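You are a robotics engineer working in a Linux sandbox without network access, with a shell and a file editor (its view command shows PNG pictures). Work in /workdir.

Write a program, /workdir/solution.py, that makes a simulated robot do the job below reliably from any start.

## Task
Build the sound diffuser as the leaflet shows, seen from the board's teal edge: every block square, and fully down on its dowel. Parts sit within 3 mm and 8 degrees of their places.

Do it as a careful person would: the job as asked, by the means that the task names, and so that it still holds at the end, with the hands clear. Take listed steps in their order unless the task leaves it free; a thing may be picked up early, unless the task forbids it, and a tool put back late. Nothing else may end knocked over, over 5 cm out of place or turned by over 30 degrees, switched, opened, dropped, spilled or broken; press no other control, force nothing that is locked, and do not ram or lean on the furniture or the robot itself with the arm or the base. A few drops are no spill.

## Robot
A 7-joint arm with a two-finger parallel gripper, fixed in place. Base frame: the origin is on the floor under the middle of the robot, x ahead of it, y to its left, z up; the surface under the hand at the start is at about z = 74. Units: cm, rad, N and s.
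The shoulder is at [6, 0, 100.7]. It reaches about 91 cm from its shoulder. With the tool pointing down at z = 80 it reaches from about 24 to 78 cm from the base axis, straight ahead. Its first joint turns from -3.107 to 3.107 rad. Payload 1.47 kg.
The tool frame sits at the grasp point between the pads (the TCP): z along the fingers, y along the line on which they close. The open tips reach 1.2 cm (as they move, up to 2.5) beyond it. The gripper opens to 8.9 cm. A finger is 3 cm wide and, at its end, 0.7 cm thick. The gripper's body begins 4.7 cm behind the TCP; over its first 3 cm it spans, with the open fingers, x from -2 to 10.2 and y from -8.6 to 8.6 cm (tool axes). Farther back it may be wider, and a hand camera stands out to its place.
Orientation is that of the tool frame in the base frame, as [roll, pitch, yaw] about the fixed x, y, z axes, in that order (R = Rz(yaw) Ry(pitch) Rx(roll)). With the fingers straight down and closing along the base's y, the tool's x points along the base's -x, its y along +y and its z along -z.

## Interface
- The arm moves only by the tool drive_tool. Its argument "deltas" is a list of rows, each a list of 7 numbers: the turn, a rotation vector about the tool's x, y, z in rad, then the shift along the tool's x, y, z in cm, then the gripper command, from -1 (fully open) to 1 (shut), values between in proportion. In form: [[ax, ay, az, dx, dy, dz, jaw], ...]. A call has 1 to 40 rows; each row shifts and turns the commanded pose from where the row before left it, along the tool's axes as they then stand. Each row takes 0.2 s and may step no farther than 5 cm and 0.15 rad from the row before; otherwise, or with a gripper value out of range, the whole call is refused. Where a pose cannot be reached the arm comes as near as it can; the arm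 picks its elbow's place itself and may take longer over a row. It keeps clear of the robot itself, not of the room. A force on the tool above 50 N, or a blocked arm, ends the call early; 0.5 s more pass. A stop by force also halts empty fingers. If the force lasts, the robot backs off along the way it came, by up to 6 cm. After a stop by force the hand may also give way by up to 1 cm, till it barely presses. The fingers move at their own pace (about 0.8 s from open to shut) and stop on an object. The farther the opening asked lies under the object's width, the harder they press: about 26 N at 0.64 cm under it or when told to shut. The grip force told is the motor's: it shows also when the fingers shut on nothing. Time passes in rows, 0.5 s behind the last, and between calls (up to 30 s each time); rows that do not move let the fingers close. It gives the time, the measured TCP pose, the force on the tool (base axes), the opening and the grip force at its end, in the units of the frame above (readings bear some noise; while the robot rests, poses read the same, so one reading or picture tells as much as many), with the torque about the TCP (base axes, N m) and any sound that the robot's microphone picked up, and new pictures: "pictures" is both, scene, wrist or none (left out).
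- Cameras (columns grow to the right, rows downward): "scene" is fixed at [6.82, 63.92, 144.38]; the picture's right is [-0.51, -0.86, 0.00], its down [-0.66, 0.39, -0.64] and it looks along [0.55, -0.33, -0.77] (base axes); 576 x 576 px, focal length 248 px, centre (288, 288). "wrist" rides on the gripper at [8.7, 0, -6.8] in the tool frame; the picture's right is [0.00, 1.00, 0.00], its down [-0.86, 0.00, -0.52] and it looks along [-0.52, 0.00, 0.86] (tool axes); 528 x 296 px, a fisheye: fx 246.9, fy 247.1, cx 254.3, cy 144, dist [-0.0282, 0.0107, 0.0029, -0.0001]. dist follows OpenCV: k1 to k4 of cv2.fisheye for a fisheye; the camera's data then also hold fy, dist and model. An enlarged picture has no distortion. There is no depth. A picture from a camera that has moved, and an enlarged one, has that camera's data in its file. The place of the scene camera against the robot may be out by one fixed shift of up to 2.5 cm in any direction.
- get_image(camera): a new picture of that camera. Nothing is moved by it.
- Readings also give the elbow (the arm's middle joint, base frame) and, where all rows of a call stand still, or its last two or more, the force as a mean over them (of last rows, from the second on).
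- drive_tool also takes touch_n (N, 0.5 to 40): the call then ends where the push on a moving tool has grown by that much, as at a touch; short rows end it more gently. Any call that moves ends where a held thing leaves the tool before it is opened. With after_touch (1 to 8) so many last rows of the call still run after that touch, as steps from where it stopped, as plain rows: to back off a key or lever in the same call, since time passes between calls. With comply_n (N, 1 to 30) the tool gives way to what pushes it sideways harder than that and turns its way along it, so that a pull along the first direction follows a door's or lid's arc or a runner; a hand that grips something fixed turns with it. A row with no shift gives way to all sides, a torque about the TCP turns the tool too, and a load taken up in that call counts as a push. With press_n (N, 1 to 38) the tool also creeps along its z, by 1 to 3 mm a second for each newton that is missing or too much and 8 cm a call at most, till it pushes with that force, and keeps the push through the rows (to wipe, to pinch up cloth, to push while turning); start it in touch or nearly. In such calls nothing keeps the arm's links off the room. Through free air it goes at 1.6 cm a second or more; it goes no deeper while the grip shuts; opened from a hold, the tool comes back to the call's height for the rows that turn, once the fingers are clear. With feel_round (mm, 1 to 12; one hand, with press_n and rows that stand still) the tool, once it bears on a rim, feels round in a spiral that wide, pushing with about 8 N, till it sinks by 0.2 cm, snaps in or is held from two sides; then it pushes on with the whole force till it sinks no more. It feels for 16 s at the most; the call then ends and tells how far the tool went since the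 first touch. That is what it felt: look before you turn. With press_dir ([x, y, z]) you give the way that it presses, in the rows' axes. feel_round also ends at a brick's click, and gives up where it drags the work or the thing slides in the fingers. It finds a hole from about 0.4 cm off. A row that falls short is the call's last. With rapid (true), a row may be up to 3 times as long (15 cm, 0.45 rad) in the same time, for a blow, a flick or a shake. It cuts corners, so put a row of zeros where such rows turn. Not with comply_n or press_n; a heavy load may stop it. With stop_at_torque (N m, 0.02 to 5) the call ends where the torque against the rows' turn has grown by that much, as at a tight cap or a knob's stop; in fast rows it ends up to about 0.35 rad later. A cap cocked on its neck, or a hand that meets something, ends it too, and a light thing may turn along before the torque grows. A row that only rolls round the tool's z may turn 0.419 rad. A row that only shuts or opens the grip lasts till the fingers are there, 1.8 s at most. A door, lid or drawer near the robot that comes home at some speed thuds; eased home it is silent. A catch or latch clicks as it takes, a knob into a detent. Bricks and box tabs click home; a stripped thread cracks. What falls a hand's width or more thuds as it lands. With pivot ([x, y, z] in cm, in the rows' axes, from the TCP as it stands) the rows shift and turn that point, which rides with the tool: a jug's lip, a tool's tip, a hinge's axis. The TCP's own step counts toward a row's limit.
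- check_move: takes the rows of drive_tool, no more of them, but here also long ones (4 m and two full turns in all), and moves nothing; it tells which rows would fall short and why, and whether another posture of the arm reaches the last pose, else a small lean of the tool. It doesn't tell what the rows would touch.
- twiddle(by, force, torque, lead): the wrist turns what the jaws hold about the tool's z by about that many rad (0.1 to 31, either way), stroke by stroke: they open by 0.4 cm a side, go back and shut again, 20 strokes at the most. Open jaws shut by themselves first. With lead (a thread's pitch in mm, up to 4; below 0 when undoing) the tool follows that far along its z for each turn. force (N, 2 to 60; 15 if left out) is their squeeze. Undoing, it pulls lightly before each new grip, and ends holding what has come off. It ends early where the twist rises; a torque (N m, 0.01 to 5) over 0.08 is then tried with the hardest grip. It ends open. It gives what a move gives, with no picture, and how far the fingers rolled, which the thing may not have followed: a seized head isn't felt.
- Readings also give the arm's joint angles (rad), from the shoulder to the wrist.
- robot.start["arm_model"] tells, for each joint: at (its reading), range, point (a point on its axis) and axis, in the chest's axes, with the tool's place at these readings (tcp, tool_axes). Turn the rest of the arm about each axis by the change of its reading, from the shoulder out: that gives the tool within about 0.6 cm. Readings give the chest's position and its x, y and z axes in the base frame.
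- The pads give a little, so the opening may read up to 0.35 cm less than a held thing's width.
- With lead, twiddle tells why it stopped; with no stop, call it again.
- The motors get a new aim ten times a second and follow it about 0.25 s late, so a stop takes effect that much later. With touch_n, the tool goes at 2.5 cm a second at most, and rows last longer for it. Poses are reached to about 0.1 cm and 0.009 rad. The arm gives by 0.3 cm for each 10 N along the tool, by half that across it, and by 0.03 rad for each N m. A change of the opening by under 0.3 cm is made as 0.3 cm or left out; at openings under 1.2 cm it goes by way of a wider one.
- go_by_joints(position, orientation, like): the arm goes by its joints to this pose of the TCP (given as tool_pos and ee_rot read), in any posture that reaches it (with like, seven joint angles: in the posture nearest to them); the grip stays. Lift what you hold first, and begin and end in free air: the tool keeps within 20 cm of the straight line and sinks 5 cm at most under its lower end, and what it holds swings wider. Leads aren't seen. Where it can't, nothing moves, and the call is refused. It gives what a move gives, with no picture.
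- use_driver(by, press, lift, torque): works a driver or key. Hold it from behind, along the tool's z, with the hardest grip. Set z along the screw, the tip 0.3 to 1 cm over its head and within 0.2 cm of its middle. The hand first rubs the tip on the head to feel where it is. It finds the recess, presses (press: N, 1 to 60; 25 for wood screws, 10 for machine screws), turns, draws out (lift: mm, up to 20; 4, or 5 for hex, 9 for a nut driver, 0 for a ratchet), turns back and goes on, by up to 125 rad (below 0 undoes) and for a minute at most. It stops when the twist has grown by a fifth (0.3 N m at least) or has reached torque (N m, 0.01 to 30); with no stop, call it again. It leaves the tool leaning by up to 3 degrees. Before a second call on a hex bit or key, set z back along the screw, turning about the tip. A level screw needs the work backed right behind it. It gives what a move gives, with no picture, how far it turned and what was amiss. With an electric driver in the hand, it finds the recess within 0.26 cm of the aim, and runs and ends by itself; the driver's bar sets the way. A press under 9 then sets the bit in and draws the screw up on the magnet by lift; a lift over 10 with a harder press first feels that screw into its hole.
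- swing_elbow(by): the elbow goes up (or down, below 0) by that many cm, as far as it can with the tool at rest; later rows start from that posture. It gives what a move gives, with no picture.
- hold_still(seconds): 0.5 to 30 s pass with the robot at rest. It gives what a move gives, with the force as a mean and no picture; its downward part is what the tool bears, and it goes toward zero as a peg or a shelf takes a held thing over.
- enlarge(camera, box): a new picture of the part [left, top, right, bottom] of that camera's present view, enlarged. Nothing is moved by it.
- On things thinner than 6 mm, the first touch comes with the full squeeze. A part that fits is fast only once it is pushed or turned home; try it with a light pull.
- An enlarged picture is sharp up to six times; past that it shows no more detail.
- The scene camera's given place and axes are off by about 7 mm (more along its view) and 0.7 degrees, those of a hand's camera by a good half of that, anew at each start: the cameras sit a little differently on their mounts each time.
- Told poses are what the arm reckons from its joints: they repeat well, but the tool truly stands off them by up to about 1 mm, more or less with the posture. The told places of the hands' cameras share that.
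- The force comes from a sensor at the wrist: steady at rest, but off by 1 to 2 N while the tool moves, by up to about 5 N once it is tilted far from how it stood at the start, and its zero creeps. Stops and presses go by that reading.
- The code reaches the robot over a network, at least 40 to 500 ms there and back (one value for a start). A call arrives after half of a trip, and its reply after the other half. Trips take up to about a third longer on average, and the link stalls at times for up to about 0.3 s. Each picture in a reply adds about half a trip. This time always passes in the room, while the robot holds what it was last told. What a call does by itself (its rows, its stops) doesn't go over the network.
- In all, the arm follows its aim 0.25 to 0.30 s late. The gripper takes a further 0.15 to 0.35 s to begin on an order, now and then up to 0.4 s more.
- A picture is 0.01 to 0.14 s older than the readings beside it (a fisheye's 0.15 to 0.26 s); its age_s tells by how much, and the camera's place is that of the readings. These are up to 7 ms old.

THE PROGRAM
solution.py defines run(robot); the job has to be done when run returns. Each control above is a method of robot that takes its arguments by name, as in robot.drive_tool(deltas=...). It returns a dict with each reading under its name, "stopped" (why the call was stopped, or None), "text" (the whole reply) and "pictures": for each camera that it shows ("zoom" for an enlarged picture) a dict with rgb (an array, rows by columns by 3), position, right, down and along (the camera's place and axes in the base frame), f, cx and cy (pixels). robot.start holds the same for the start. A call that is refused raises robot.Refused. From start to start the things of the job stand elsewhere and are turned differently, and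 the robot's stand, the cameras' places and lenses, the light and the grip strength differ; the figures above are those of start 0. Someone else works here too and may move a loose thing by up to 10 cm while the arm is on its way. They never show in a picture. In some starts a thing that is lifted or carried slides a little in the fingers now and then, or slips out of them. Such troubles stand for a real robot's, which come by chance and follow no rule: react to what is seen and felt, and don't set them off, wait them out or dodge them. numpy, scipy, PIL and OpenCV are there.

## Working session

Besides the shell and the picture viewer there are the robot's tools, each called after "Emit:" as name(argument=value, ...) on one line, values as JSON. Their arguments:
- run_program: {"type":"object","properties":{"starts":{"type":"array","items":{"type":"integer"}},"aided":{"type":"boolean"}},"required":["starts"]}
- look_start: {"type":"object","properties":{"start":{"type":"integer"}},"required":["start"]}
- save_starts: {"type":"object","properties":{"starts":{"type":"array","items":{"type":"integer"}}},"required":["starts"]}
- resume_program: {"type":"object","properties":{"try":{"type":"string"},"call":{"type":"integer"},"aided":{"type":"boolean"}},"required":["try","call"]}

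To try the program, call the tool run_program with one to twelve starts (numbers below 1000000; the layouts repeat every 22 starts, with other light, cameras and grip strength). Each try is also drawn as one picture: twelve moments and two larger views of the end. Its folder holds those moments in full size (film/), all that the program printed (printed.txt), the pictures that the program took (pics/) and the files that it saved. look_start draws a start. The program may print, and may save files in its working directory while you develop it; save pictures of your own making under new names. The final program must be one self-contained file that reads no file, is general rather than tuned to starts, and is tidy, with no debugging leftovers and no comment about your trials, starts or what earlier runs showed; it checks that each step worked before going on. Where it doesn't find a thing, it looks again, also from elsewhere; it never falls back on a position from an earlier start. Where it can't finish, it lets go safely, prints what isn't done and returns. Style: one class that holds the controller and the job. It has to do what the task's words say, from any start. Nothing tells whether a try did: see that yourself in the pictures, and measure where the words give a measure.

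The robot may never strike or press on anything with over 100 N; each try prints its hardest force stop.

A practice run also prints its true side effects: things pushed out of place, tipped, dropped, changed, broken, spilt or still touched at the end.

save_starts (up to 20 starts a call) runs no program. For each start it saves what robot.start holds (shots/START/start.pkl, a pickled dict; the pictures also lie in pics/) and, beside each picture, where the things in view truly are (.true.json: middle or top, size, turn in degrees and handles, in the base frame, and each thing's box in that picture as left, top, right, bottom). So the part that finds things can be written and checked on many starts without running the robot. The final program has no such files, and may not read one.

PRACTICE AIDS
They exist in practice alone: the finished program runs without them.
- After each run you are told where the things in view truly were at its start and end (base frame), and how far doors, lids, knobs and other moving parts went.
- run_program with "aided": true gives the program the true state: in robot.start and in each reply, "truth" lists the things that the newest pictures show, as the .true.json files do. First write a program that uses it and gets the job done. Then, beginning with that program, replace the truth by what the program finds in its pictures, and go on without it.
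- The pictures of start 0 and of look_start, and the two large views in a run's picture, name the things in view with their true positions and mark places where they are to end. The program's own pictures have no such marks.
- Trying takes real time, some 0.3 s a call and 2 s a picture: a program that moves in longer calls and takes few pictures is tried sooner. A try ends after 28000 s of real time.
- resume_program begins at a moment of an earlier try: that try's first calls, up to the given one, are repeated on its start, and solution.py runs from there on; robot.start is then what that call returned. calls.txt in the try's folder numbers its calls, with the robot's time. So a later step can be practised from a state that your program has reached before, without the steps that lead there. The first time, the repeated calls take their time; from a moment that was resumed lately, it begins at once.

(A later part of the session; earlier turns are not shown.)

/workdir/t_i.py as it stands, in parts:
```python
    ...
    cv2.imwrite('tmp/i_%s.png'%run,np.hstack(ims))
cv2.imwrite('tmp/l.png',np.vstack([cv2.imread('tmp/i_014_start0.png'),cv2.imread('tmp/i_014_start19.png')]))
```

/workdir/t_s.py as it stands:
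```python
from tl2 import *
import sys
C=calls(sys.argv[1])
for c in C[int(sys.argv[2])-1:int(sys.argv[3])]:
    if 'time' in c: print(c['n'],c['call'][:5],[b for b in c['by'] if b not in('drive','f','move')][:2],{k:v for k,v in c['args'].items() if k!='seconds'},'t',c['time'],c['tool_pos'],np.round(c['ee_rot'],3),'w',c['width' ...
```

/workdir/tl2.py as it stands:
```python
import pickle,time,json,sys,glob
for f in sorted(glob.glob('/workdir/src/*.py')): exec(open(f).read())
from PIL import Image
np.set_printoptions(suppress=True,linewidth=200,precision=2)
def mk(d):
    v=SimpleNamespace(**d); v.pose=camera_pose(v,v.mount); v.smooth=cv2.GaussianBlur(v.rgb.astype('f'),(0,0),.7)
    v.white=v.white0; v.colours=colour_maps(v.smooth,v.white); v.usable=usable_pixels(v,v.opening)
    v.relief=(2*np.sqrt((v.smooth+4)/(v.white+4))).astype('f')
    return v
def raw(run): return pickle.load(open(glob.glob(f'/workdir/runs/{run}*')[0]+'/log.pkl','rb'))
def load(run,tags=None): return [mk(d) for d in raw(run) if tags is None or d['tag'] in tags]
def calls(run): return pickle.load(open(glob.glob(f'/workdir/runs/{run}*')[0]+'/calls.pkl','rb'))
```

```bash
cd /workdir; export OMP_NUM_THREADS=1; ./tr.sh 018_start13 018_start18 018_start12 | grep -v "unfold" | cut -c1-160
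```

```text
== 018_start13
183 t298 stop {'touch_n': 10} foot [4.18 6.32 0.26] F [-0.1, 0.1, 0.1] [-0.03, 0.03, 0.01] ['stopped in row 12: touch; the commanded pose now lies on the'] 
184 t299 stop {'press_n': 12, 'comply_n': 2} foot [4.18 6.33 0.24] F [-1.1, 0.3, 9.3] [-0.11, -0.08, 0.04] [] 
231 t374 measure_load True [0.19 0. 0.08] 1.2 
237 t386 stop {'touch_n': 10} foot [-0.02 -2.03 0.23] F [0.5, 2.2, 0.2] [0.0, -0.12, 0.01] ['stopped in row 12: touch; the commanded pose now lies on the'] 
238 t387 stop {'press_n': 12, 'comply_n': 2} foot [0.04 -1.96 0.22] F [-2.1, -0.1, 10.7] [-0.27, 0.05, -0.01] [] 
418 t694 short [0. -0.04 0.61] [60.03 0.54 86.09 0.25 -0.01] [0.302, 0.565, 0.293, 1.597, -0.188, 1.016, -0.138] 
435 t719 measure_load True [-1.45 0. 0.55] 17.6 
464 t768 stop {'touch_n': 10} foot [-4.16 2.08 0.26] F [0.2, 0.5, 0.8] [-0.05, -0.05, 0.0] ['stopped in row 11: touch; the commanded pose now lies on the'] 
465 t769 stop {'press_n': 12, 'comply_n': 2} foot [-4.15 2.12 0.25] F [-1.3, -1.9, 10.6] [-0.13, 0.11, 0.03] [] 
481 t793 measure_load True [-1.99 -0. 0.47] 25.7 
522 t859 LOST [43.49 59.63 87.18] [-30.56 16.75 11.72] ['drive', 'drive', 'move', 'carry', 'carry', 'park'] 
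565 t932 find_stray tan tan [47.5 62.6 79.1] z[0. 0. 1.] sc0.93 flat 30s 
592 t978 measure_load False [-0.69 0. 0.52] 8.5 
646 t1066 find_stray tan tan [41.3 58.3 79.1] z[0. 0. 1.] sc0.95 flat 32s 
712 t1180 find_stray tan tan [41.3 58.3 79.1] z[0. 0. 1.] sc0.94 flat 31s 
778 t1293 find_stray tan tan [41.3 58.2 79.1] z[0. 0. 1.] sc0.95 flat 26s 
842 t1402 find_stray tan tan [41.3 58.3 79.1] z[0. 0. 1.] sc0.94 flat 29s 
908 t1516 find_stray tan tan [41.3 58.3 79.1] z[0. 0. 1.] sc0.94 flat 29s 
== 018_start18
160 t268 LOST [25.01 51.09 89.65] [-27.56 -7.4 14.17] ['drive', 'drive', 'move', 'carry', 'carry', 'set_on'] 
203 t340 find_stray blue blue [26.6 57.4 75.3] z[0. 0. 1.] sc0.99 flat 30s 
278 t484 LOST [71.47 15.92 87.8] [30.15 0.74 12.32] ['drive', 'drive', 'move', 'carry', 'carry', 'set_on'] 
321 t552 find_stray red red [66.8 21.1 76.] z[0.2 -0.98 0.] sc0.99 flat 29s 
399 t693 measure_load True [-0.02 0. 0.72] -1.0 
412 t714 choose 2 red [66.8 21.1 76.] z[0.2 -0.98 0.] sc0.99 flat [64.35 0.33 77.39 1.44 0.] o6.2 c23 1s 
415 t719 approach False red [66.8 21.1 76.] z[-0.2 0.98 -0.] sc0.99 flat [-0.03 -0.29] 
416 t720 choose 1 red [66.8 21.1 76.] z[-0.2 0.98 -0.] sc0.99 flat [64.41 0.34 77.82 1.43 -0.52] o6.2 c14 1s 
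428 t742 measure_load True [0.37 0. -0.6] 60.1 
452 t786 stop {'press_n': 10} foot [8.28 -6.24 0.46] F [-1.6, 1.2, -0.4] [0.07, 0.19, 0.02] [] 
509 t886 stop {'touch_n': 10} foot [8.31 6.28 0.57] F [0.2, 0.2, 0.7] [0.11, 0.07, 0.01] ['stopped in row 11: touch; the commanded pose now lies on the'] 
510 t888 stop {'press_n': 10} foot [8.31 6.3 0.56] F [-4.3, -1.2, 10.3] [-0.02, 0.13, 0.09] [] 
511 t905 stop {'press_n': 10, 'feel_round': 3} foot [8.16 6.06 0.52] F [5.3, 4.3, 6.9] [0.37, -0.15, 0.08] [] 
512 t906 stop {'press_n': 12, 'comply_n': 2} foot [8.17 6.05 0.51] F [-1.5, 1.2, 13.1] [-0.05, 0.06, 0.01] [] 
514 t910 short [-0.24 -0.15 -1.07] [63.9 0.58 88.59 0.27 -0.02] [0.798, 0.698, -0.311, 1.311, 0.199, 1.187, -0.372] 
516 t911 follow_board [-1.07 -2.29] 0.09 
516 t911 inspect True (4, 3) [0.02 -0.8 0.03] 3.1 0.93 0.93 
539 t950 stop {'touch_n': 5} foot [4.15 2.01 2.58] F [0.3, -0.5, 0.2] [-0.01, 0.07, 0.0] ['stopped in row 21: touch; the commanded pose now lies on the'] 
539 t950 insert False 
561 t982 inspect True (3, 2) [-0.05 -0.49 -0.36] 0.1 0.59 0.59 
573 t1002 measure_load True [-1.51 -0. 0.56] 25.5 
640 t1117 LOST [64.85 1.52 97.93] [35.8 -13.95 22.4] ['rest', 'drive', 'drive', 'move', 'carry', 'carry'] 
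683 t1184 find_stray tan tan [70.5 -4.3 76.] z[-0.89 0.46 0.] sc0.95 flat 28s 
698 t1211 inspect True (4, 3) [0.33 0.1 0.41] 3.6 0.88 0.88 
746 t1302 choose 2 tan [70.5 -4.3 76.] z[-0.89 0.46 0.] sc0.95 flat [64.68 -0.07 77.39 -0.41 0.] o6.2 c23 0s 
752 t1313 approach False tan [70.5 -4.2 76.] z[0.89 -0.46 -0.] sc0.95 flat [-0.05 -0.3] 
753 t1315 choose 2 tan [70.5 -4.2 76.] z[0.89 -0.46 -0.] sc0.95 flat [64.65 -0.06 77.39 -0.41 0.] o6.2 c23 0s 
761 t1329 free_spot tan [62. 1.1 76.] z[1. 0.02 -0.] sc0.00 flat 1s 
766 t1338 measure_load True [-0.03 -0. -3.66] 89.9 
769 t1347 stop {'touch_n': 5} foot [30.53 -19.91 0.42] F [-0.3, -0.5, 0.8] [0.07, -0.08, 0.0] ['stopped in row 7: touch; the commanded pose now lies on the '] 
771 t1351 choose 1 tan [62. 1.1 76.] z[1. 0.02 -0.] sc0.00 flat [56.65 0.02 77.82 0. -0.52] o6.2 c13 0s 
783 t1372 measure_load True [-0.3 -0. -3.] 57.4 
785 t1375 stop {'touch_n': 5} foot [35.33 -14.82 1.37] F [0.4, -0.7, 1.1] [0.07, 0.05, 0.12] ['stopped in row 2: touch; the commanded pose now lies on the '] 
813 t1413 survey 16 [] [] 
828 t1436 inspect True (3, 1) [0.3 0.51 0.56] 0.5 0.13 0.13 
828 t1436 inspect True (2, 0) [0.09 0.87 0.11] 0.8 0.15 0.15 
828 t1436 inspect True (2, 1) [0.04 -0.21 -0.6] 0.5 0.18 0.18 
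828 t1436 inspect True (1, 0) [0.15 0.2 0.63] 1.2 0.18 0.18 
828 t1436 inspect True (4, 0) [0.01 0.55 -0.42] 0.1 0.58 0.58 
828 t1436 inspect True (4, 3) [0.03 -0.36 0.19] 3.6 0.88 0.88 
828 t1436 inspect True (1, 1) [0.15 -0.21 0.54] 1.9 0.28 0.28 
832 t1444 measure_load True [-0.82 -0. -2.64] 57.7 
834 t1453 stop {'touch_n': 5} foot [25.12 6.23 0.83] F [0.6, -0.7, 1.8] [0.01, 0.09, 0.1] ['stopped in row 10: touch; the commanded pose now lies on the'] 
848 t1474 measure_load True [-2.7 -0. -1.42] 59.6 
== 018_start12
191 t395 find_stray blue blue [27.6 84.1 75.3] z[0. 0. 1.] sc0.96 flat 37s 
327 t687 measure_load True [0.23 -0. 2.02] 38.5 
387 t818 short [-0.1 -0.1 -0.92] [63.57 0.64 88.73 0.13 -0.01] [0.602, 0.653, 0.061, 1.349, -0.04, 1.154, -0.106] 
698 t1479 measure_load True [-0.64 -0. 0.59] 8.6 
```

```bash
cd /workdir && export OMP_NUM_THREADS=1; python3 - <<'P'
from tl2 import *
import os
out=[]
for run,lo,hi,tags in (('018_start13',585,602,('park','approach')),('018_start13',660,668,('approach',)),('018_start18',775,850,('park','approach'))):
    L=raw(run); ix=[i for i,d in enumerate(L) if lo<d['n']<hi and d['tag'] in tags]; print(run,[(i,L[i]['n'],L[i]['tag']) for i in ix])
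    out+=[cv2.putText(cv2.resize(L[i]['rgb'][...,::-1].copy(),(320,320),interpolation=cv2.INTER_AREA),'%s n%d %s'%(run[9:],L[i]['n'],L[i]['tag']),(3,14),0,.45,(0,255,255),1) for i in ix]
while len(out)%5: out.append(out[0]*0)
cv2.imwrite('tmp/l.png',np.vstack([np.hstack(out[i:i+5]) for i in range(0,len(out),5)]))
P
python3 t_s.py 018_start18 774 790 q | cut -c1-200; python3 t_s.py 018_start18 829 857 q | cut -c1-200
```

```text
018_start13 [(111, 586, 'approach'), (112, 592, 'park'), (113, 600, 'approach')]
018_start13 [(133, 666, 'approach')]
018_start18 [(158, 777, 'approach'), (159, 783, 'park'), (173, 832, 'park'), (174, 848, 'park')]
775 drive ['approach', 'pick'] {'deltas': (8, -0.3932584269662922), 'touch_n': 5} t 1359.4 [62.78, 1.07, 81.82] [-3.14  0.52  0.02] w 6.19 F [0.3, -0.4, 0.6] [ 0.2  1.  -0.3  0.9  0.2  1.7 -0.1]
776 hold_ ['rest', 'look'] {} t 1360.6 [62.78, 1.06, 81.83] [-3.14  0.52  0.02] w 6.19 F [0.2, -0.1, 0.6] [ 0.2  1.  -0.3  0.9  0.2  1.7 -0.1]
778 drive ['approach', 'pick'] {'deltas': (6, -0.3932584269662922), 'touch_n': 5} t 1363.6 [62.69, 1.07, 77.83] [3.13 0.52 0.02] w 6.19 F [0.3, -0.1, 0.7] [ 0.2  1.1 -0.3  0.9  0.2  1.7 -0.1]
779 drive ['set_fingers', 'pick'] {'deltas': (3, 1.0)} t 1365.4 [62.69, 1.07, 77.85] [3.14 0.52 0.02] w 4.0 F [-0.2, -0.3, 0.8] [ 0.2  1.1 -0.3  0.9  0.2  1.7 -0.1]
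780 drive ['carry', 'carry'] {'deltas': (5, 1.0)} t 1367.6 [62.71, 1.08, 83.13] [3.14 0.52 0.02] w 4.0 F [0.3, -0.3, -0.6] [ 0.2  1.  -0.3  0.9  0.2  1.8 -0.1]
781 drive ['carry', 'carry'] {'deltas': (15, 1.0)} t 1371.2 [61.99, 1.08, 83.22] [ 3.14 -1.04  0.01] w 4.0 F [-0.3, -1.0, 2.2] [-0.5  0.7  0.6  2.5  0.2 -1.  -0.4]
782 hold_ ['rest', 'look'] {} t 1372.4 [61.99, 1.09, 83.22] [ 3.14 -1.04  0.01] w 4.0 F [0.0, -1.2, 2.7] [-0.5  0.7  0.6  2.5  0.2 -1.  -0.4]
784 drive ['park', 'work_toward'] {'deltas': (4, 1.0), 'touch_n': 5} t 1373.8 [62.26, 1.12, 83.35] [-3.14 -1.01  0.02] w 4.0 F [0.6, -0.2, 2.0] [-0.5  0.6  0.6  2.5  0.2 -0.9 -0.4]
785 hold_ ['rest', 'park'] {} t 1375.0 [62.27, 1.12, 83.35] [-3.14 -1.01  0.02] w 4.0 F [0.4, -0.7, 1.1] [-0.5  0.6  0.6  2.5  0.2 -0.9 -0.4]
786 drive ['rise', 'review'] {'deltas': (8, 1.0)} t 1377.2 [62.27, 1.07, 93.62] [-3.14 -1.01  0.02] w 4.0 F [0.2, -0.5, -0.2] [-0.6  0.2  0.7  2.5  0.2 -0.6 -0.3]
787 drive ['go_home', 'review'] {'deltas': (9, 1.0)} t 1380.2 [54.09, 0.95, 106.12] [ 3.14 -0.2   0.02] w 4.0 F [0.3, -0.4, -0.2] [ 0.2 -0.2 -0.1  2.  -0.   1.1  0. ]
788 go_by ['by_joints', 'unfold'] {'position': [54.00043478010702, 0.9482116761419037, 106.0], 'orientation': [3.141592653589793, -0.19999999999999996, 0.019964069386641636], 'like': [0.01996406938664
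789 drive ['set_fingers', 'survey'] {'deltas': (3, 1.0)} t 1382.4 [54.0, 0.97, 106.02] [ 3.14 -0.2   0.02] w 4.0 F [0.2, -0.4, -0.2] [ 0.1 -0.2 -0.   2.  -0.   1.1  0. ]
790 drive ['travel', 'look_from'] {'deltas': (6, 1.0)} t 1384.2 [55.53, 6.88, 108.04] [-3.14 -0.7   0.14] w 4.0 F [0.5, -0.9, 0.0] [ 0.1 -0.4  0.   2.4  0.   0.4 -0. ]
829 drive ['carry', 'carry'] {'deltas': (3, 1.0)} t 1439.6 [53.63, 33.73, 98.96] [ 3.14 -0.1  -0.6 ] w 4.0 F [0.3, -0.5, -0.3] [ 0.5  0.4  0.2  1.5 -0.2  1.2  1.3]
830 drive ['carry', 'carry'] {'deltas': (13, 1.0)} t 1442.8 [70.05, 22.68, 99.01] [ 3.13 -1.    0.35] w 4.0 F [0.2, -0.2, 0.0] [ 0.9  0.5 -0.8  1.9 -1.1 -0.4  1.3]
831 hold_ ['rest', 'look'] {} t 1444.0 [70.05, 22.68, 98.98] [ 3.13 -1.    0.35] w 4.0 F [0.2, -0.4, 0.2] [ 0.9  0.5 -0.8  1.9 -1.1 -0.4  1.3]
833 drive ['park', 'work_toward'] {'deltas': (12, 1.0), 'touch_n': 5} t 1451.8 [70.13, 22.71, 83.37] [-3.14 -1.01  0.34] w 4.0 F [0.3, -1.1, 1.8] [ 1.   1.  -0.9  2.  -0.5 -0.8  1. ]
834 hold_ ['rest', 'park'] {} t 1453.0 [70.11, 22.71, 83.36] [-3.14 -1.01  0.34] w 4.0 F [0.6, -0.7, 1.8] [ 1.   1.  -0.9  2.  -0.5 -0.8  1. ]
835 drive ['rise', 'review'] {'deltas': (8, 1.0)} t 1455.2 [70.2, 22.68, 94.32] [-3.14 -1.01  0.34] w 4.0 F [0.0, -0.9, 0.1] [ 1.   0.7 -0.9  2.  -0.9 -0.6  1.1]
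836 drive ['go_home', 'review'] {'deltas': (10, 1.0)} t 1458.1 [51.25, 15.95, 106.09] [-3.14 -0.2   0.34] w 4.0 F [0.1, -0.7, -0.2] [ 1.   0.7 -1.3  1.3 -2.4 -1.5  2.6]
837 drive ['rise', 'review'] {'deltas': (3, 1.0)} t 1459.4 [51.24, 15.96, 106.08] [-3.14 -0.2   0.34] w 4.0 F [0.2, -0.6, -0.1] [ 1.   0.7 -1.3  1.3 -2.4 -1.5  2.6]
838 drive ['go_home', 'review'] {'deltas': (3, 1.0)} t 1460.6 [51.34, 16.01, 105.96] [ 3.14 -0.2   0.34] w 4.0 F [0.1, -0.7, -0.1] [ 1.   0.7 -1.3  1.3 -2.4 -1.5  2.6]
839 drive ['rise', 'review'] {'deltas': (3, 1.0)} t 1461.9 [51.33, 16.01, 105.96] [ 3.14 -0.2   0.34] w 4.0 F [0.0, -0.7, 0.0] [ 1.   0.7 -1.3  1.3 -2.4 -1.5  2.6]
840 drive ['go_home', 'review'] {'deltas': (3, 1.0)} t 1463.2 [51.2, 15.97, 106.01] [ 3.14 -0.2   0.34] w 4.0 F [0.2, -0.8, -0.1] [ 1.   0.7 -1.3  1.3 -2.4 -1.5  2.6]
841 drive ['rise', 'review'] {'deltas': (3, 1.0)} t 1464.5 [51.2, 15.98, 106.01] [ 3.14 -0.2   0.34] w 4.0 F [0.2, -0.8, -0.1] [ 1.   0.7 -1.3  1.3 -2.4 -1.5  2.6]
842 drive ['go_home', 'review'] {'deltas': (3, 1.0)} t 1465.7 [51.28, 15.94, 106.0] [ 3.14 -0.21  0.34] w 4.0 F [0.3, -0.6, -0.1] [ 1.1  0.7 -1.3  1.3 -2.4 -1.4  2.6]
843 drive ['rise', 'review'] {'deltas': (3, 1.0)} t 1467.0 [51.28, 15.94, 106.0] [ 3.14 -0.21  0.34] w 4.0 F [0.2, -0.6, -0.1] [ 1.1  0.7 -1.3  1.3 -2.4 -1.4  2.6]
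844 drive ['go_home', 'review'] {'deltas': (3, 1.0)} t 1468.2 [51.28, 15.96, 105.99] [-3.14 -0.2   0.34] w 4.0 F [0.0, -0.7, -0.2] [ 1.   0.7 -1.3  1.3 -2.4 -1.5  2.6]
845 drive ['carry', 'carry'] {'deltas': (3, 1.0)} t 1470.2 [51.28, 15.96, 105.99] [-3.14 -0.2   0.34] w 4.0 F [0.1, -0.6, -0.2] [ 1.   0.7 -1.3  1.3 -2.4 -1.5  2.6]
846 drive ['carry', 'carry'] {'deltas': (9, 1.0)} t 1472.7 [53.19, 8.61, 105.92] [ 3.14 -1.    0.17] w 4.0 F [0.2, -0.7, 0.1] [ 2.7  0.4 -2.8  2.5 -1.7 -0.3  1.6]
847 hold_ ['rest', 'look'] {} t 1473.9 [53.21, 8.62, 105.96] [-3.14 -1.    0.17] w 4.0 F [0.2, -0.7, 0.1] [ 2.7  0.4 -2.8  2.5 -1.7 -0.3  1.6]
849 drive ['park', 'withdraw'] {'deltas': (14, 1.0), 'touch_n': 5} t 1484.0 [53.04, 8.54, 84.33] [ 3.13 -1.04  0.19] w 4.0 F [-0.2, -0.7, 0.5] [ 1.   0.7 -0.9  2.8 -0.2 -1.2  0.6]
850 drive ['lower', 'park'] {'deltas': (11, 1.0), 'touch_n': 5} t 1486.1 [53.1, 8.52, 83.22] [ 3.14 -1.04  0.19] w 4.0 F [0.0, -0.9, 1.6] [ 1.   0.7 -0.9  2.7 -0.2 -1.2  0.6]
851 hold_ ['rest', 'lower'] {} t 1487.3 [53.11, 8.52, 83.23] [ 3.14 -1.04  0.19] w 4.0 F [0.0, -0.9, 1.0] [ 1.   0.7 -0.9  2.7 -0.2 -1.2  0.6]
852 drive ['set_fingers', 'let_go'] {'deltas': (3, -0.1685393258426966)} t 1488.9 [53.11, 8.52, 83.23] [ 3.14 -1.04  0.19] w 5.26 F [0.1, -0.9, 1.4] [ 1.   0.7 -0.9  2.7 -0.2 -1.2  0.6]
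853 drive ['rise', 'let_go'] {'deltas': (6, -0.1685393258426966)} t 1490.7 [53.09, 8.51, 89.74] [ 3.14 -1.04  0.19] w 5.26 F [0.1, -0.6, 1.4] [ 1.2  0.4 -1.1  2.8 -0.3 -1.   0.4]
854 drive ['rise', 'withdraw'] {'deltas': (3, -0.1685393258426966)} t 1491.9 [53.1, 8.51, 89.73] [ 3.14 -1.04  0.19] w 5.26 F [0.0, -0.6, 1.2] [ 1.2  0.4 -1.1  2.8 -0.3 -1.   0.4]
855 drive ['go_home', 'travel'] {'deltas': (9, -0.1685393258426966)} t 1495.3 [53.32, 8.57, 106.03] [-3.14 -0.19  0.18] w 5.26 F [0.1, -0.5, 1.0] [-0.1 -0.2  0.3  2.   0.1  1.1 -0. ]
856 go_by ['by_joints', 'unfold'] {'position': [53.239584451190034, 8.55541607675355, 106.0], 'orientation': [3.141592653589793, -0.19999999999999996, 0.1794070463370132], 'like': [0.1794070463370132,
857 drive ['travel', 'withdraw'] {'deltas': (3, -0.1685393258426966)} t 1497.7 [53.25, 8.51, 105.93] [ 3.14 -0.2   0.18] w 5.26 F [0.0, -0.6, 1.0] [ 0.1 -0.2  0.   2.   0.   1.1 -0. ]
```

View /workdir/tmp/l.png

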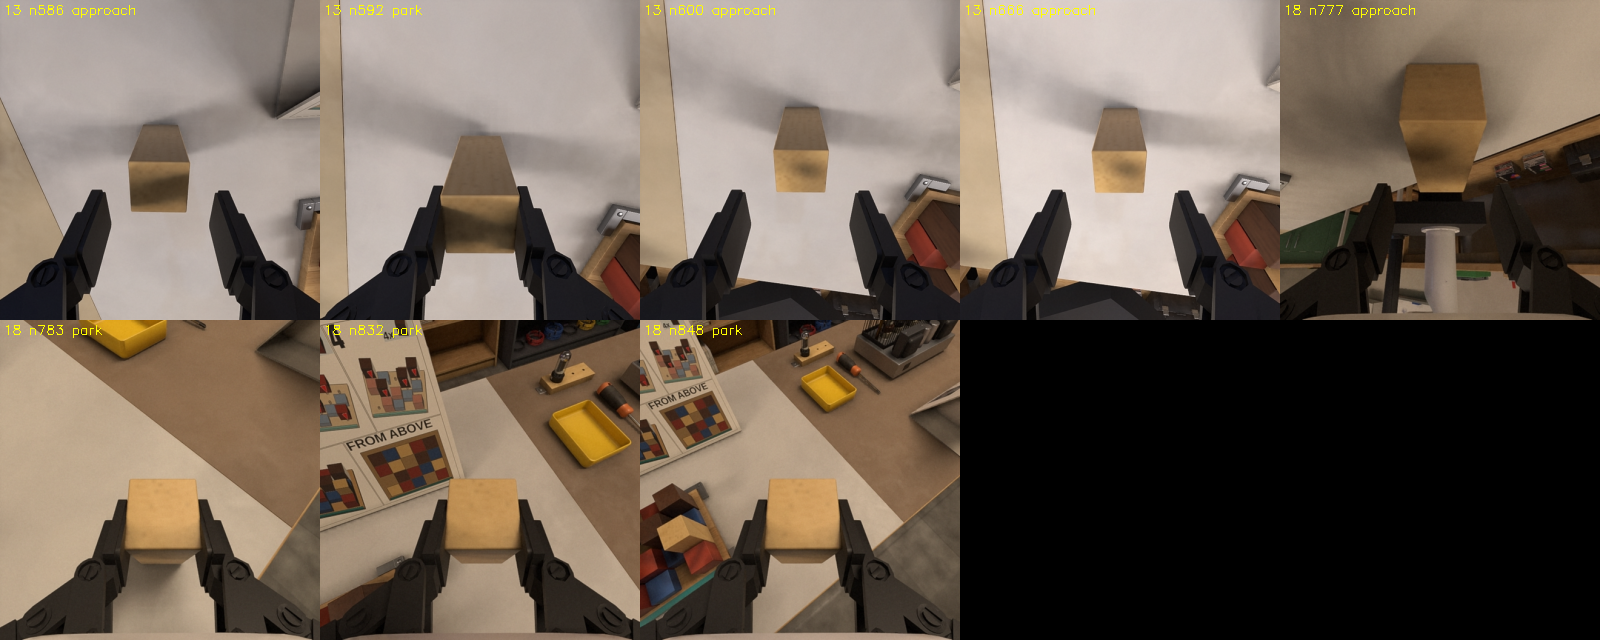

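```bash
cd /workdir && wc -l src/*.py && cat src/a_head.py src/b_geom.py src/c_pics.py
```

```text
   47 src/a_head.py
  137 src/b_geom.py
  145 src/c_pics.py
   74 src/d_board.py
  211 src/e_blocks.py
   75 src/f_leaf.py
  761 src/k_class.py
 1450 total
"""Builds the sound diffuser: reads the leaflet, then sets each block on its dowel, lowest first.

Lengths are in cm and angles in rad, in the robot's base frame unless said otherwise.
A pose is a pair (position, rotation matrix).
"""
import itertools
from collections import Counter
from types import SimpleNamespace

import cv2
import numpy as np
from scipy.optimize import least_squares
from scipy.spatial.transform import Rotation

# The kit. The board's frame lies on its top, amid the dowels; y points away from the teal edge.
HEIGHT = {"blue": 2.54, "red": 5.08, "brown": 7.62, "tan": 10.16}  # in the order of the steps
SIDE, BEVEL = 4.0, 0.1
COLUMNS, ROWS, PITCH = 5, 4, 4.15
BOARD_HALF, BOARD_FAR, BOARD_NEAR, TEAL_INNER = 11.6, 9.58, -9.67, -8.73
BOARD_THICK, DOWEL_HEIGHT, DOWEL_RADIUS = 1.5, 1.2, 0.4
LEAFLET_EXTENT = np.array([[-2.82, -0.55, -1.5], [0.7, 2.0, 0.03]])  # in widths of its plan

# The robot and its table.
TABLE_Z = 74.0
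TABLE = (np.array([0.0, 0.0, TABLE_Z - 5]), np.eye(3)), np.array([200.0, 200.0, 5.0])
UP = np.array([0.0, 0.0, 1.0])
FULL_OPENING = 8.9
ARM_REACH, HAND_LENGTH, WRIST_OFFSET = 64.3, 24.7, 7.6  # shoulder to wrist, and on to the TCP
LEAST_REACH = 20.0  # nearer to the shoulder's axis, the wrist would meet the stand
TWIST_LIMIT = 2.6  # of the hand, against the arm's bearing
HAND_BOXES = np.array([  # palm, body, plug box, camera and its stalk, in the tool's frame
    [[-2.2, -4.8, -8.0], [2.2, 4.8, -4.7]], [[-4.2, -5.2, -30.0], [4.2, 5.2, -7.7]],
    [[-6.3, -2.4, -15.0], [-3.0, 2.4, -9.2]], [[7.0, -1.6, -9.8], [11.0, 1.6, -5.2]],
    [[3.0, -1.0, -15.0], [10.0, 1.0, -8.0]]])

# How the blocks are handled.
CRUISE_Z = TABLE_Z + BOARD_THICK + max(HEIGHT.values()) + 1.6  # the empty hand travels above this
CARRY_GAP = 2.0  # a load is carried this far above the things on its way
RELEASE_OPENING = 5.2
SEATED = 0.55  # a foot that bears higher than this above the board is caught on its dowel
LEAST_TILT, MOST_TILT = -0.52, 1.05  # of the hand near the table: a quarter turn apart

# How they are looked for.
ANYHOW = np.eye(6)  # the ways in which a thing can move: along x, y, z and round them
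ON_TABLE, ON_DOWEL = ANYHOW[[0, 1, 5]], ANYHOW[[0, 1, 2, 5]]
SURE = 0.5  # the share of a block's edges and colour that the pictures have to show
WIDE = (106, 0, 402, 296)  # the middle of the wrist camera's picture
# ---------------------------------------------------------------- geometry

def wrap(angle, period=2 * np.pi):
    return (angle + period / 2) % period - period / 2


def unit(v):
    return v / np.maximum(np.linalg.norm(v, axis=-1, keepdims=True), 1e-9)


def apart(point, other):
    """The distance between two points, seen from above."""
    return np.hypot(point[0] - other[0], point[1] - other[1])


def turn(vector):
    return cv2.Rodrigues(np.asarray(vector, float))[0]


def spin(yaw):
    return turn([0.0, 0.0, yaw])


def heading(yaw):
    return np.array([np.cos(yaw), np.sin(yaw), 0.0])


def yaw_of(vector):
    return np.arctan2(vector[1], vector[0])


def hand_axes(yaw, tilt=0.0):
    """Fingers down with the camera toward yaw; tilt leans the fingers toward the camera's side."""
    return spin(yaw) @ np.diag([1.0, -1.0, -1.0]) @ turn([0.0, tilt, 0.0])


def hand_angles(axes):
    """The yaw and tilt that hand_axes takes."""
    yaw = yaw_of(axes[:, 1]) + np.pi / 2
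    return yaw, np.arctan2(axes[:, 2] @ heading(yaw), -axes[2, 2])


def place(pose, points):
    return np.asarray(points) @ pose[1].T + pose[0]


def local(pose, points):
    return (np.asarray(points) - pose[0]) @ pose[1]


def compose(outer, inner):
    return place(outer, inner[0]), outer[1] @ inner[1]


def invert(pose):
    return -pose[0] @ pose[1], pose[1].T


def nudge(pose, change):
    """The pose shifted by change[:3] and turned by change[3:], in the axes it is given in."""
    return pose[0] + change[:3], turn(change[3:6]) @ pose[1]


def lattice(*axes):
    return np.stack(np.meshgrid(*axes, indexing="ij"), -1)


def box_corners(low, high):
    return np.array(list(itertools.product(*zip(low, high))), float)


def boxed(pose, low, high):
    """A box, as its middle's pose and half its size, from its bounds in a frame."""
    return (place(pose, (low + high) / 2), pose[1]), (high - low) / 2


def heights(boxes):
    """The lowest and the highest point of the boxes."""
    ends = [pose[0][2] + sign * np.abs(pose[1][2]) @ half for pose, half in boxes for sign in (-1, 1)]
    return min(ends), max(ends)


def entry(eye, steps, boxes):
    """How many of each of these steps lead from the eye into the nearest box; 999 if none do."""
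    nearest = np.full(steps.shape[:-1], 999.0)
    for pose, half in boxes:
        start, step = local(pose, eye), steps @ pose[1] + 1e-9
        first, second = (-half - start) / step, (half - start) / step
        enter, leave = np.minimum(first, second).max(-1), np.maximum(first, second).min(-1)
        nearest = np.where((enter < leave) & (leave > 0), np.minimum(enter, nearest), nearest)
    return nearest


def gaps(boxes, others):
    """For each of the others, at least how far it is from the nearest of the boxes."""
    (middle, axes, half), (middle2, axes2, half2) = (
        map(np.array, zip(*[(pose[0], pose[1].T, half) for pose, half in group]))
        for group in (boxes, others))
    between = (middle[:, None] - middle2)[:, :, None]
    axes, axes2 = np.broadcast_arrays(axes[:, None], axes2)
    crossed = np.cross(axes[:, :, :, None], axes2[:, :, None]).reshape(*axes.shape[:2], 9, 3)
    lines = unit(np.concatenate([axes, axes2, crossed, between], 2) + 1e-6).swapaxes(2, 3)
    depth = half[:, None, None] @ np.abs(axes @ lines) + half2[:, None] @ np.abs(axes2 @ lines)
    return (np.abs(between @ lines) - depth).max((2, 3)).min(0)


def half_size(colour):
    return np.array([SIDE, SIDE, HEIGHT[colour]]) / 2


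def solid(block):
    return block.pose, half_size(block.colour)


def cell_centre(cell):
    column, row = cell
    return np.array([(column - (COLUMNS - 1) / 2) * PITCH, (row - (ROWS - 1) / 2) * PITCH, 0.0])


def tip_reach(opening):
    """How far the fingertips stand beyond the TCP: the fingers swing on 5.5 cm links."""
    return np.sqrt(5.5 ** 2 - (opening / 2 - 0.9) ** 2) - 3.0


def finger_boxes(opening):
    """Boxes (low, high), in the tool's frame, round both fingers and their links."""
    y, z = opening / 2, tip_reach(opening)
    one = [([-1.5, y, z - 1.5], [1.5, y + 0.7, z]),
           ([-1.5, y, z - 4.2], [1.5, y + 1.3, z - 1.5]),
           ([-1.6, y + 0.4, z - 6.0], [1.6, y + 2.4, z - 3.6]),
           ([-1.6, y + 0.4, z - 11.0], [1.6, y + 4.2, z - 5.4])]
    other = [([low[0], -high[1], low[2]], [high[0], -low[1], high[2]]) for low, high in one]
    return np.array(one + other)


def gripper_boxes(pose, opening):
    return [boxed(pose, low, high) for low, high in [*HAND_BOXES, *finger_boxes(opening)]]
# ---------------------------------------------------------------- pictures

def project(view, points):
    """Pixel (column, row) of each point; far outside the picture for those behind the camera."""
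    q = local(view.pose, points)
    ahead = np.maximum(q[..., 2], 1e-3)
    if view.dist is None:
        scale = 1 / ahead
    else:
        radius = np.maximum(np.hypot(q[..., 0], q[..., 1]), 1e-9)
        angle = np.arctan2(radius, ahead)
        scale = angle * np.polyval([*view.dist[::-1], 1.0], angle ** 2) / radius
    return q[..., :2] * scale[..., None] * view.focal + view.centre


def rays(view, pixels):
    """Unit directions through pixels."""
    q = (np.asarray(pixels, float) - view.centre) / view.focal
    if view.dist is not None:
        bent = np.maximum(np.linalg.norm(q, axis=-1), 1e-9)
        angle = bent
        for _ in range(5):
            angle = bent / np.polyval([*view.dist[::-1], 1.0], angle ** 2)
        q = q * (np.tan(np.minimum(angle, 1.5)) / bent)[..., None]
    return unit(np.concatenate([q, np.ones_like(q[..., :1])], -1)) @ view.pose[1].T


def sample(image, pixels):
    """The image's values at pixels (an array of rows by columns by 2); 0 outside of it."""
    pixels = np.clip(pixels, -9, 9999).astype(np.float32)
    return cv2.remap(image, pixels[..., 0], pixels[..., 1], cv2.INTER_LINEAR)


def ramp(x, zero, one):
    return np.clip((x - zero) / (one - zero), 0, 1)


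def band(x, low, high, soft):
    return ramp(x, low - soft, low + soft) * ramp(x, high + soft, high - soft)


def guess_white(rgb):
    """The colour of the brighter grey things among these pixels."""
    pixels = rgb.reshape(-1, 3).astype(np.float32)
    bright = pixels.mean(1)
    grey = pixels.min(1) > 0.7 * pixels.max(1)
    grey &= bright >= np.percentile(bright[grey], 65) if grey.any() else True
    return np.median(pixels[grey], 0) if grey.any() else np.full(3, 180.0)


def tones(rgb, white):
    """Hue (degrees), chroma and lightness from the logarithms of a colour, against white."""
    red, green, blue = np.moveaxis(np.log((rgb + 4.0) / (white + 4.0)).astype(np.float32), -1, 0)
    warm, yellow = red - green, green - blue
    return (np.degrees(np.arctan2(yellow, warm)), np.hypot(warm, yellow),
            np.maximum(red, np.maximum(green, blue)))


def colour_maps(rgb, white):
    """For each of the kit's colours, how well each pixel fits it (0 to 1)."""
    hue, chroma, light = tones(rgb, white)
    glare = 0.1 * ramp(light, -0.1, 0.15)  # the brightest faces look paler than they are
    return {
        "blue": band(hue, -158, -100, 8) * ramp(chroma, 0.08, 0.2),
        "red": band(hue, -12, 22, 4) * ramp(chroma + 0.25 * light, 0.08, 0.2),
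        "brown": (band(hue, 12, 52, 5) * band(chroma, 0.1, 0.55, 0.04) * ramp(light, -0.35, -0.6)),
        "tan": band(hue, 52, 80, 5) * ramp(chroma + glare, 0.24, 0.32) * ramp(light, -1.5, -1.2),
        "teal": band(hue % 360, 150, 200, 10) * ramp(chroma, 0.08, 0.3),
    }


def usable_pixels(view, opening):
    """1 where the picture shows the room, 0 where it shows the hand or the lens's dark rim."""
    mask = np.ones(view.rgb.shape[:2], np.uint8)
    if view.dist is not None:
        mask[cv2.blur(view.rgb, (5, 5)).max(2) < 8] = 0
    for low, high in [*finger_boxes(opening), HAND_BOXES[0]]:
        corners = place(view.hand, box_corners(np.maximum(low, [-9, -9, -6]), high))
        outline = np.clip(project(view, corners), -3000, 3000).astype(np.int32)
        cv2.fillConvexPoly(mask, cv2.convexHull(outline), 0)
    mask[[0, -1]] = mask[:, [0, -1]] = 0
    return cv2.erode(mask, np.ones((5, 5))).astype(np.float32)


def camera_pose(view, mount):
    """Where the camera truly was, given its mount's error."""
    return compose(view.told, (mount[:3], turn(mount[3:])))


def unseen(view, points, boxes):
    """Which points lie outside the picture, behind the hand or behind one of the boxes."""
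    hidden = sample(view.usable, project(view, points)[None])[0] < 0.99
    return hidden | (entry(view.pose[0], points - view.pose[0], boxes) < 0.99)


def find_edges(view, image, points, tangents, reach, signs=None):
    """Searches across each projected edge point, reach cm either way, for a step in the image.

    With signs, only a step of that sign counts (toward the tangent's right, in the picture).
    Returns the steps' pixels, the search directions, the steps' heights and their offsets.
    """
    pixels = project(view, points)
    across = unit(project(view, points + 0.05 * tangents) - pixels) @ [[0, 1], [-1, 0]]
    span = max(reach * view.focal[0] / np.linalg.norm(points - view.pose[0], axis=1).mean(), 2.0)
    offsets = np.arange(-np.ceil(span) - 1.5, np.ceil(span) + 1.6, 0.5)
    profile = sample(image, pixels[:, None] + across[:, None] * offsets[:, None])
    slope = profile[:, 4:] - profile[:, :-4]
    offsets = offsets[2:-2]
    step = np.linalg.norm(slope, axis=-1) if signs is None else slope * signs[:, None]
    peaks = (step[:, 1:-1] > step[:, :-2]) & (step[:, 1:-1] >= step[:, 2:])
    merit = peaks * np.sqrt(np.maximum(step[:, 1:-1], 0)) / (1 + (offsets[1:-1] / span) ** 2)
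    index, best = np.arange(len(points)), merit.argmax(1) + 1
    before, at, after = (step[index, best + k] for k in (-1, 0, 1))
    bend = np.minimum(before - 2 * at + after, -1e-6)
    offset = offsets[best] + np.clip(0.25 * (before - after) / bend, -0.5, 0.5)
    return pixels + across * offset[:, None], across, at * (merit.max(1) > 0), offset


def mark_errors(view, pose, marks):
    """How many pixels each mark lies from the edge point that it belongs to."""
    return ((project(view, place(pose, marks[:, :3])) - marks[:, 3:5]) * marks[:, 5:7]).sum(1)


def fit_pose(views, pose, free, reaches, measure, stiffness=0.3):
    """Moves a thing along the free directions (rows of six, as nudge takes them) onto its edges.

    measure(view, pose, reach) gives the marks; stiffness is in pixels for each cm or rad.
    """
    x = np.zeros(len(free))
    prior = np.eye(len(free)) * stiffness ** 2

    def errors(x):
        moved = nudge(pose, x @ free)
        return np.concatenate([mark_errors(view, moved, found) for view, found in zip(views, marks)])

    for reach in reaches:
        marks = [measure(view, nudge(pose, x @ free), reach) for view in views]
        left = errors(x)
        slopes = np.column_stack([(errors(x + 1e-3 * d) - left) / 1e-3 for d in np.eye(len(x))])
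        change = np.zeros(len(x))
        for scale in (8, 4, 2, 1, 0.7, 0.7):
            weighted = slopes.T / (1 + ((left + slopes @ change) / scale) ** 2)
            change = -np.linalg.solve(weighted @ slopes + prior, weighted @ left + prior @ x)
        x += change
    return nudge(pose, x @ free)
```

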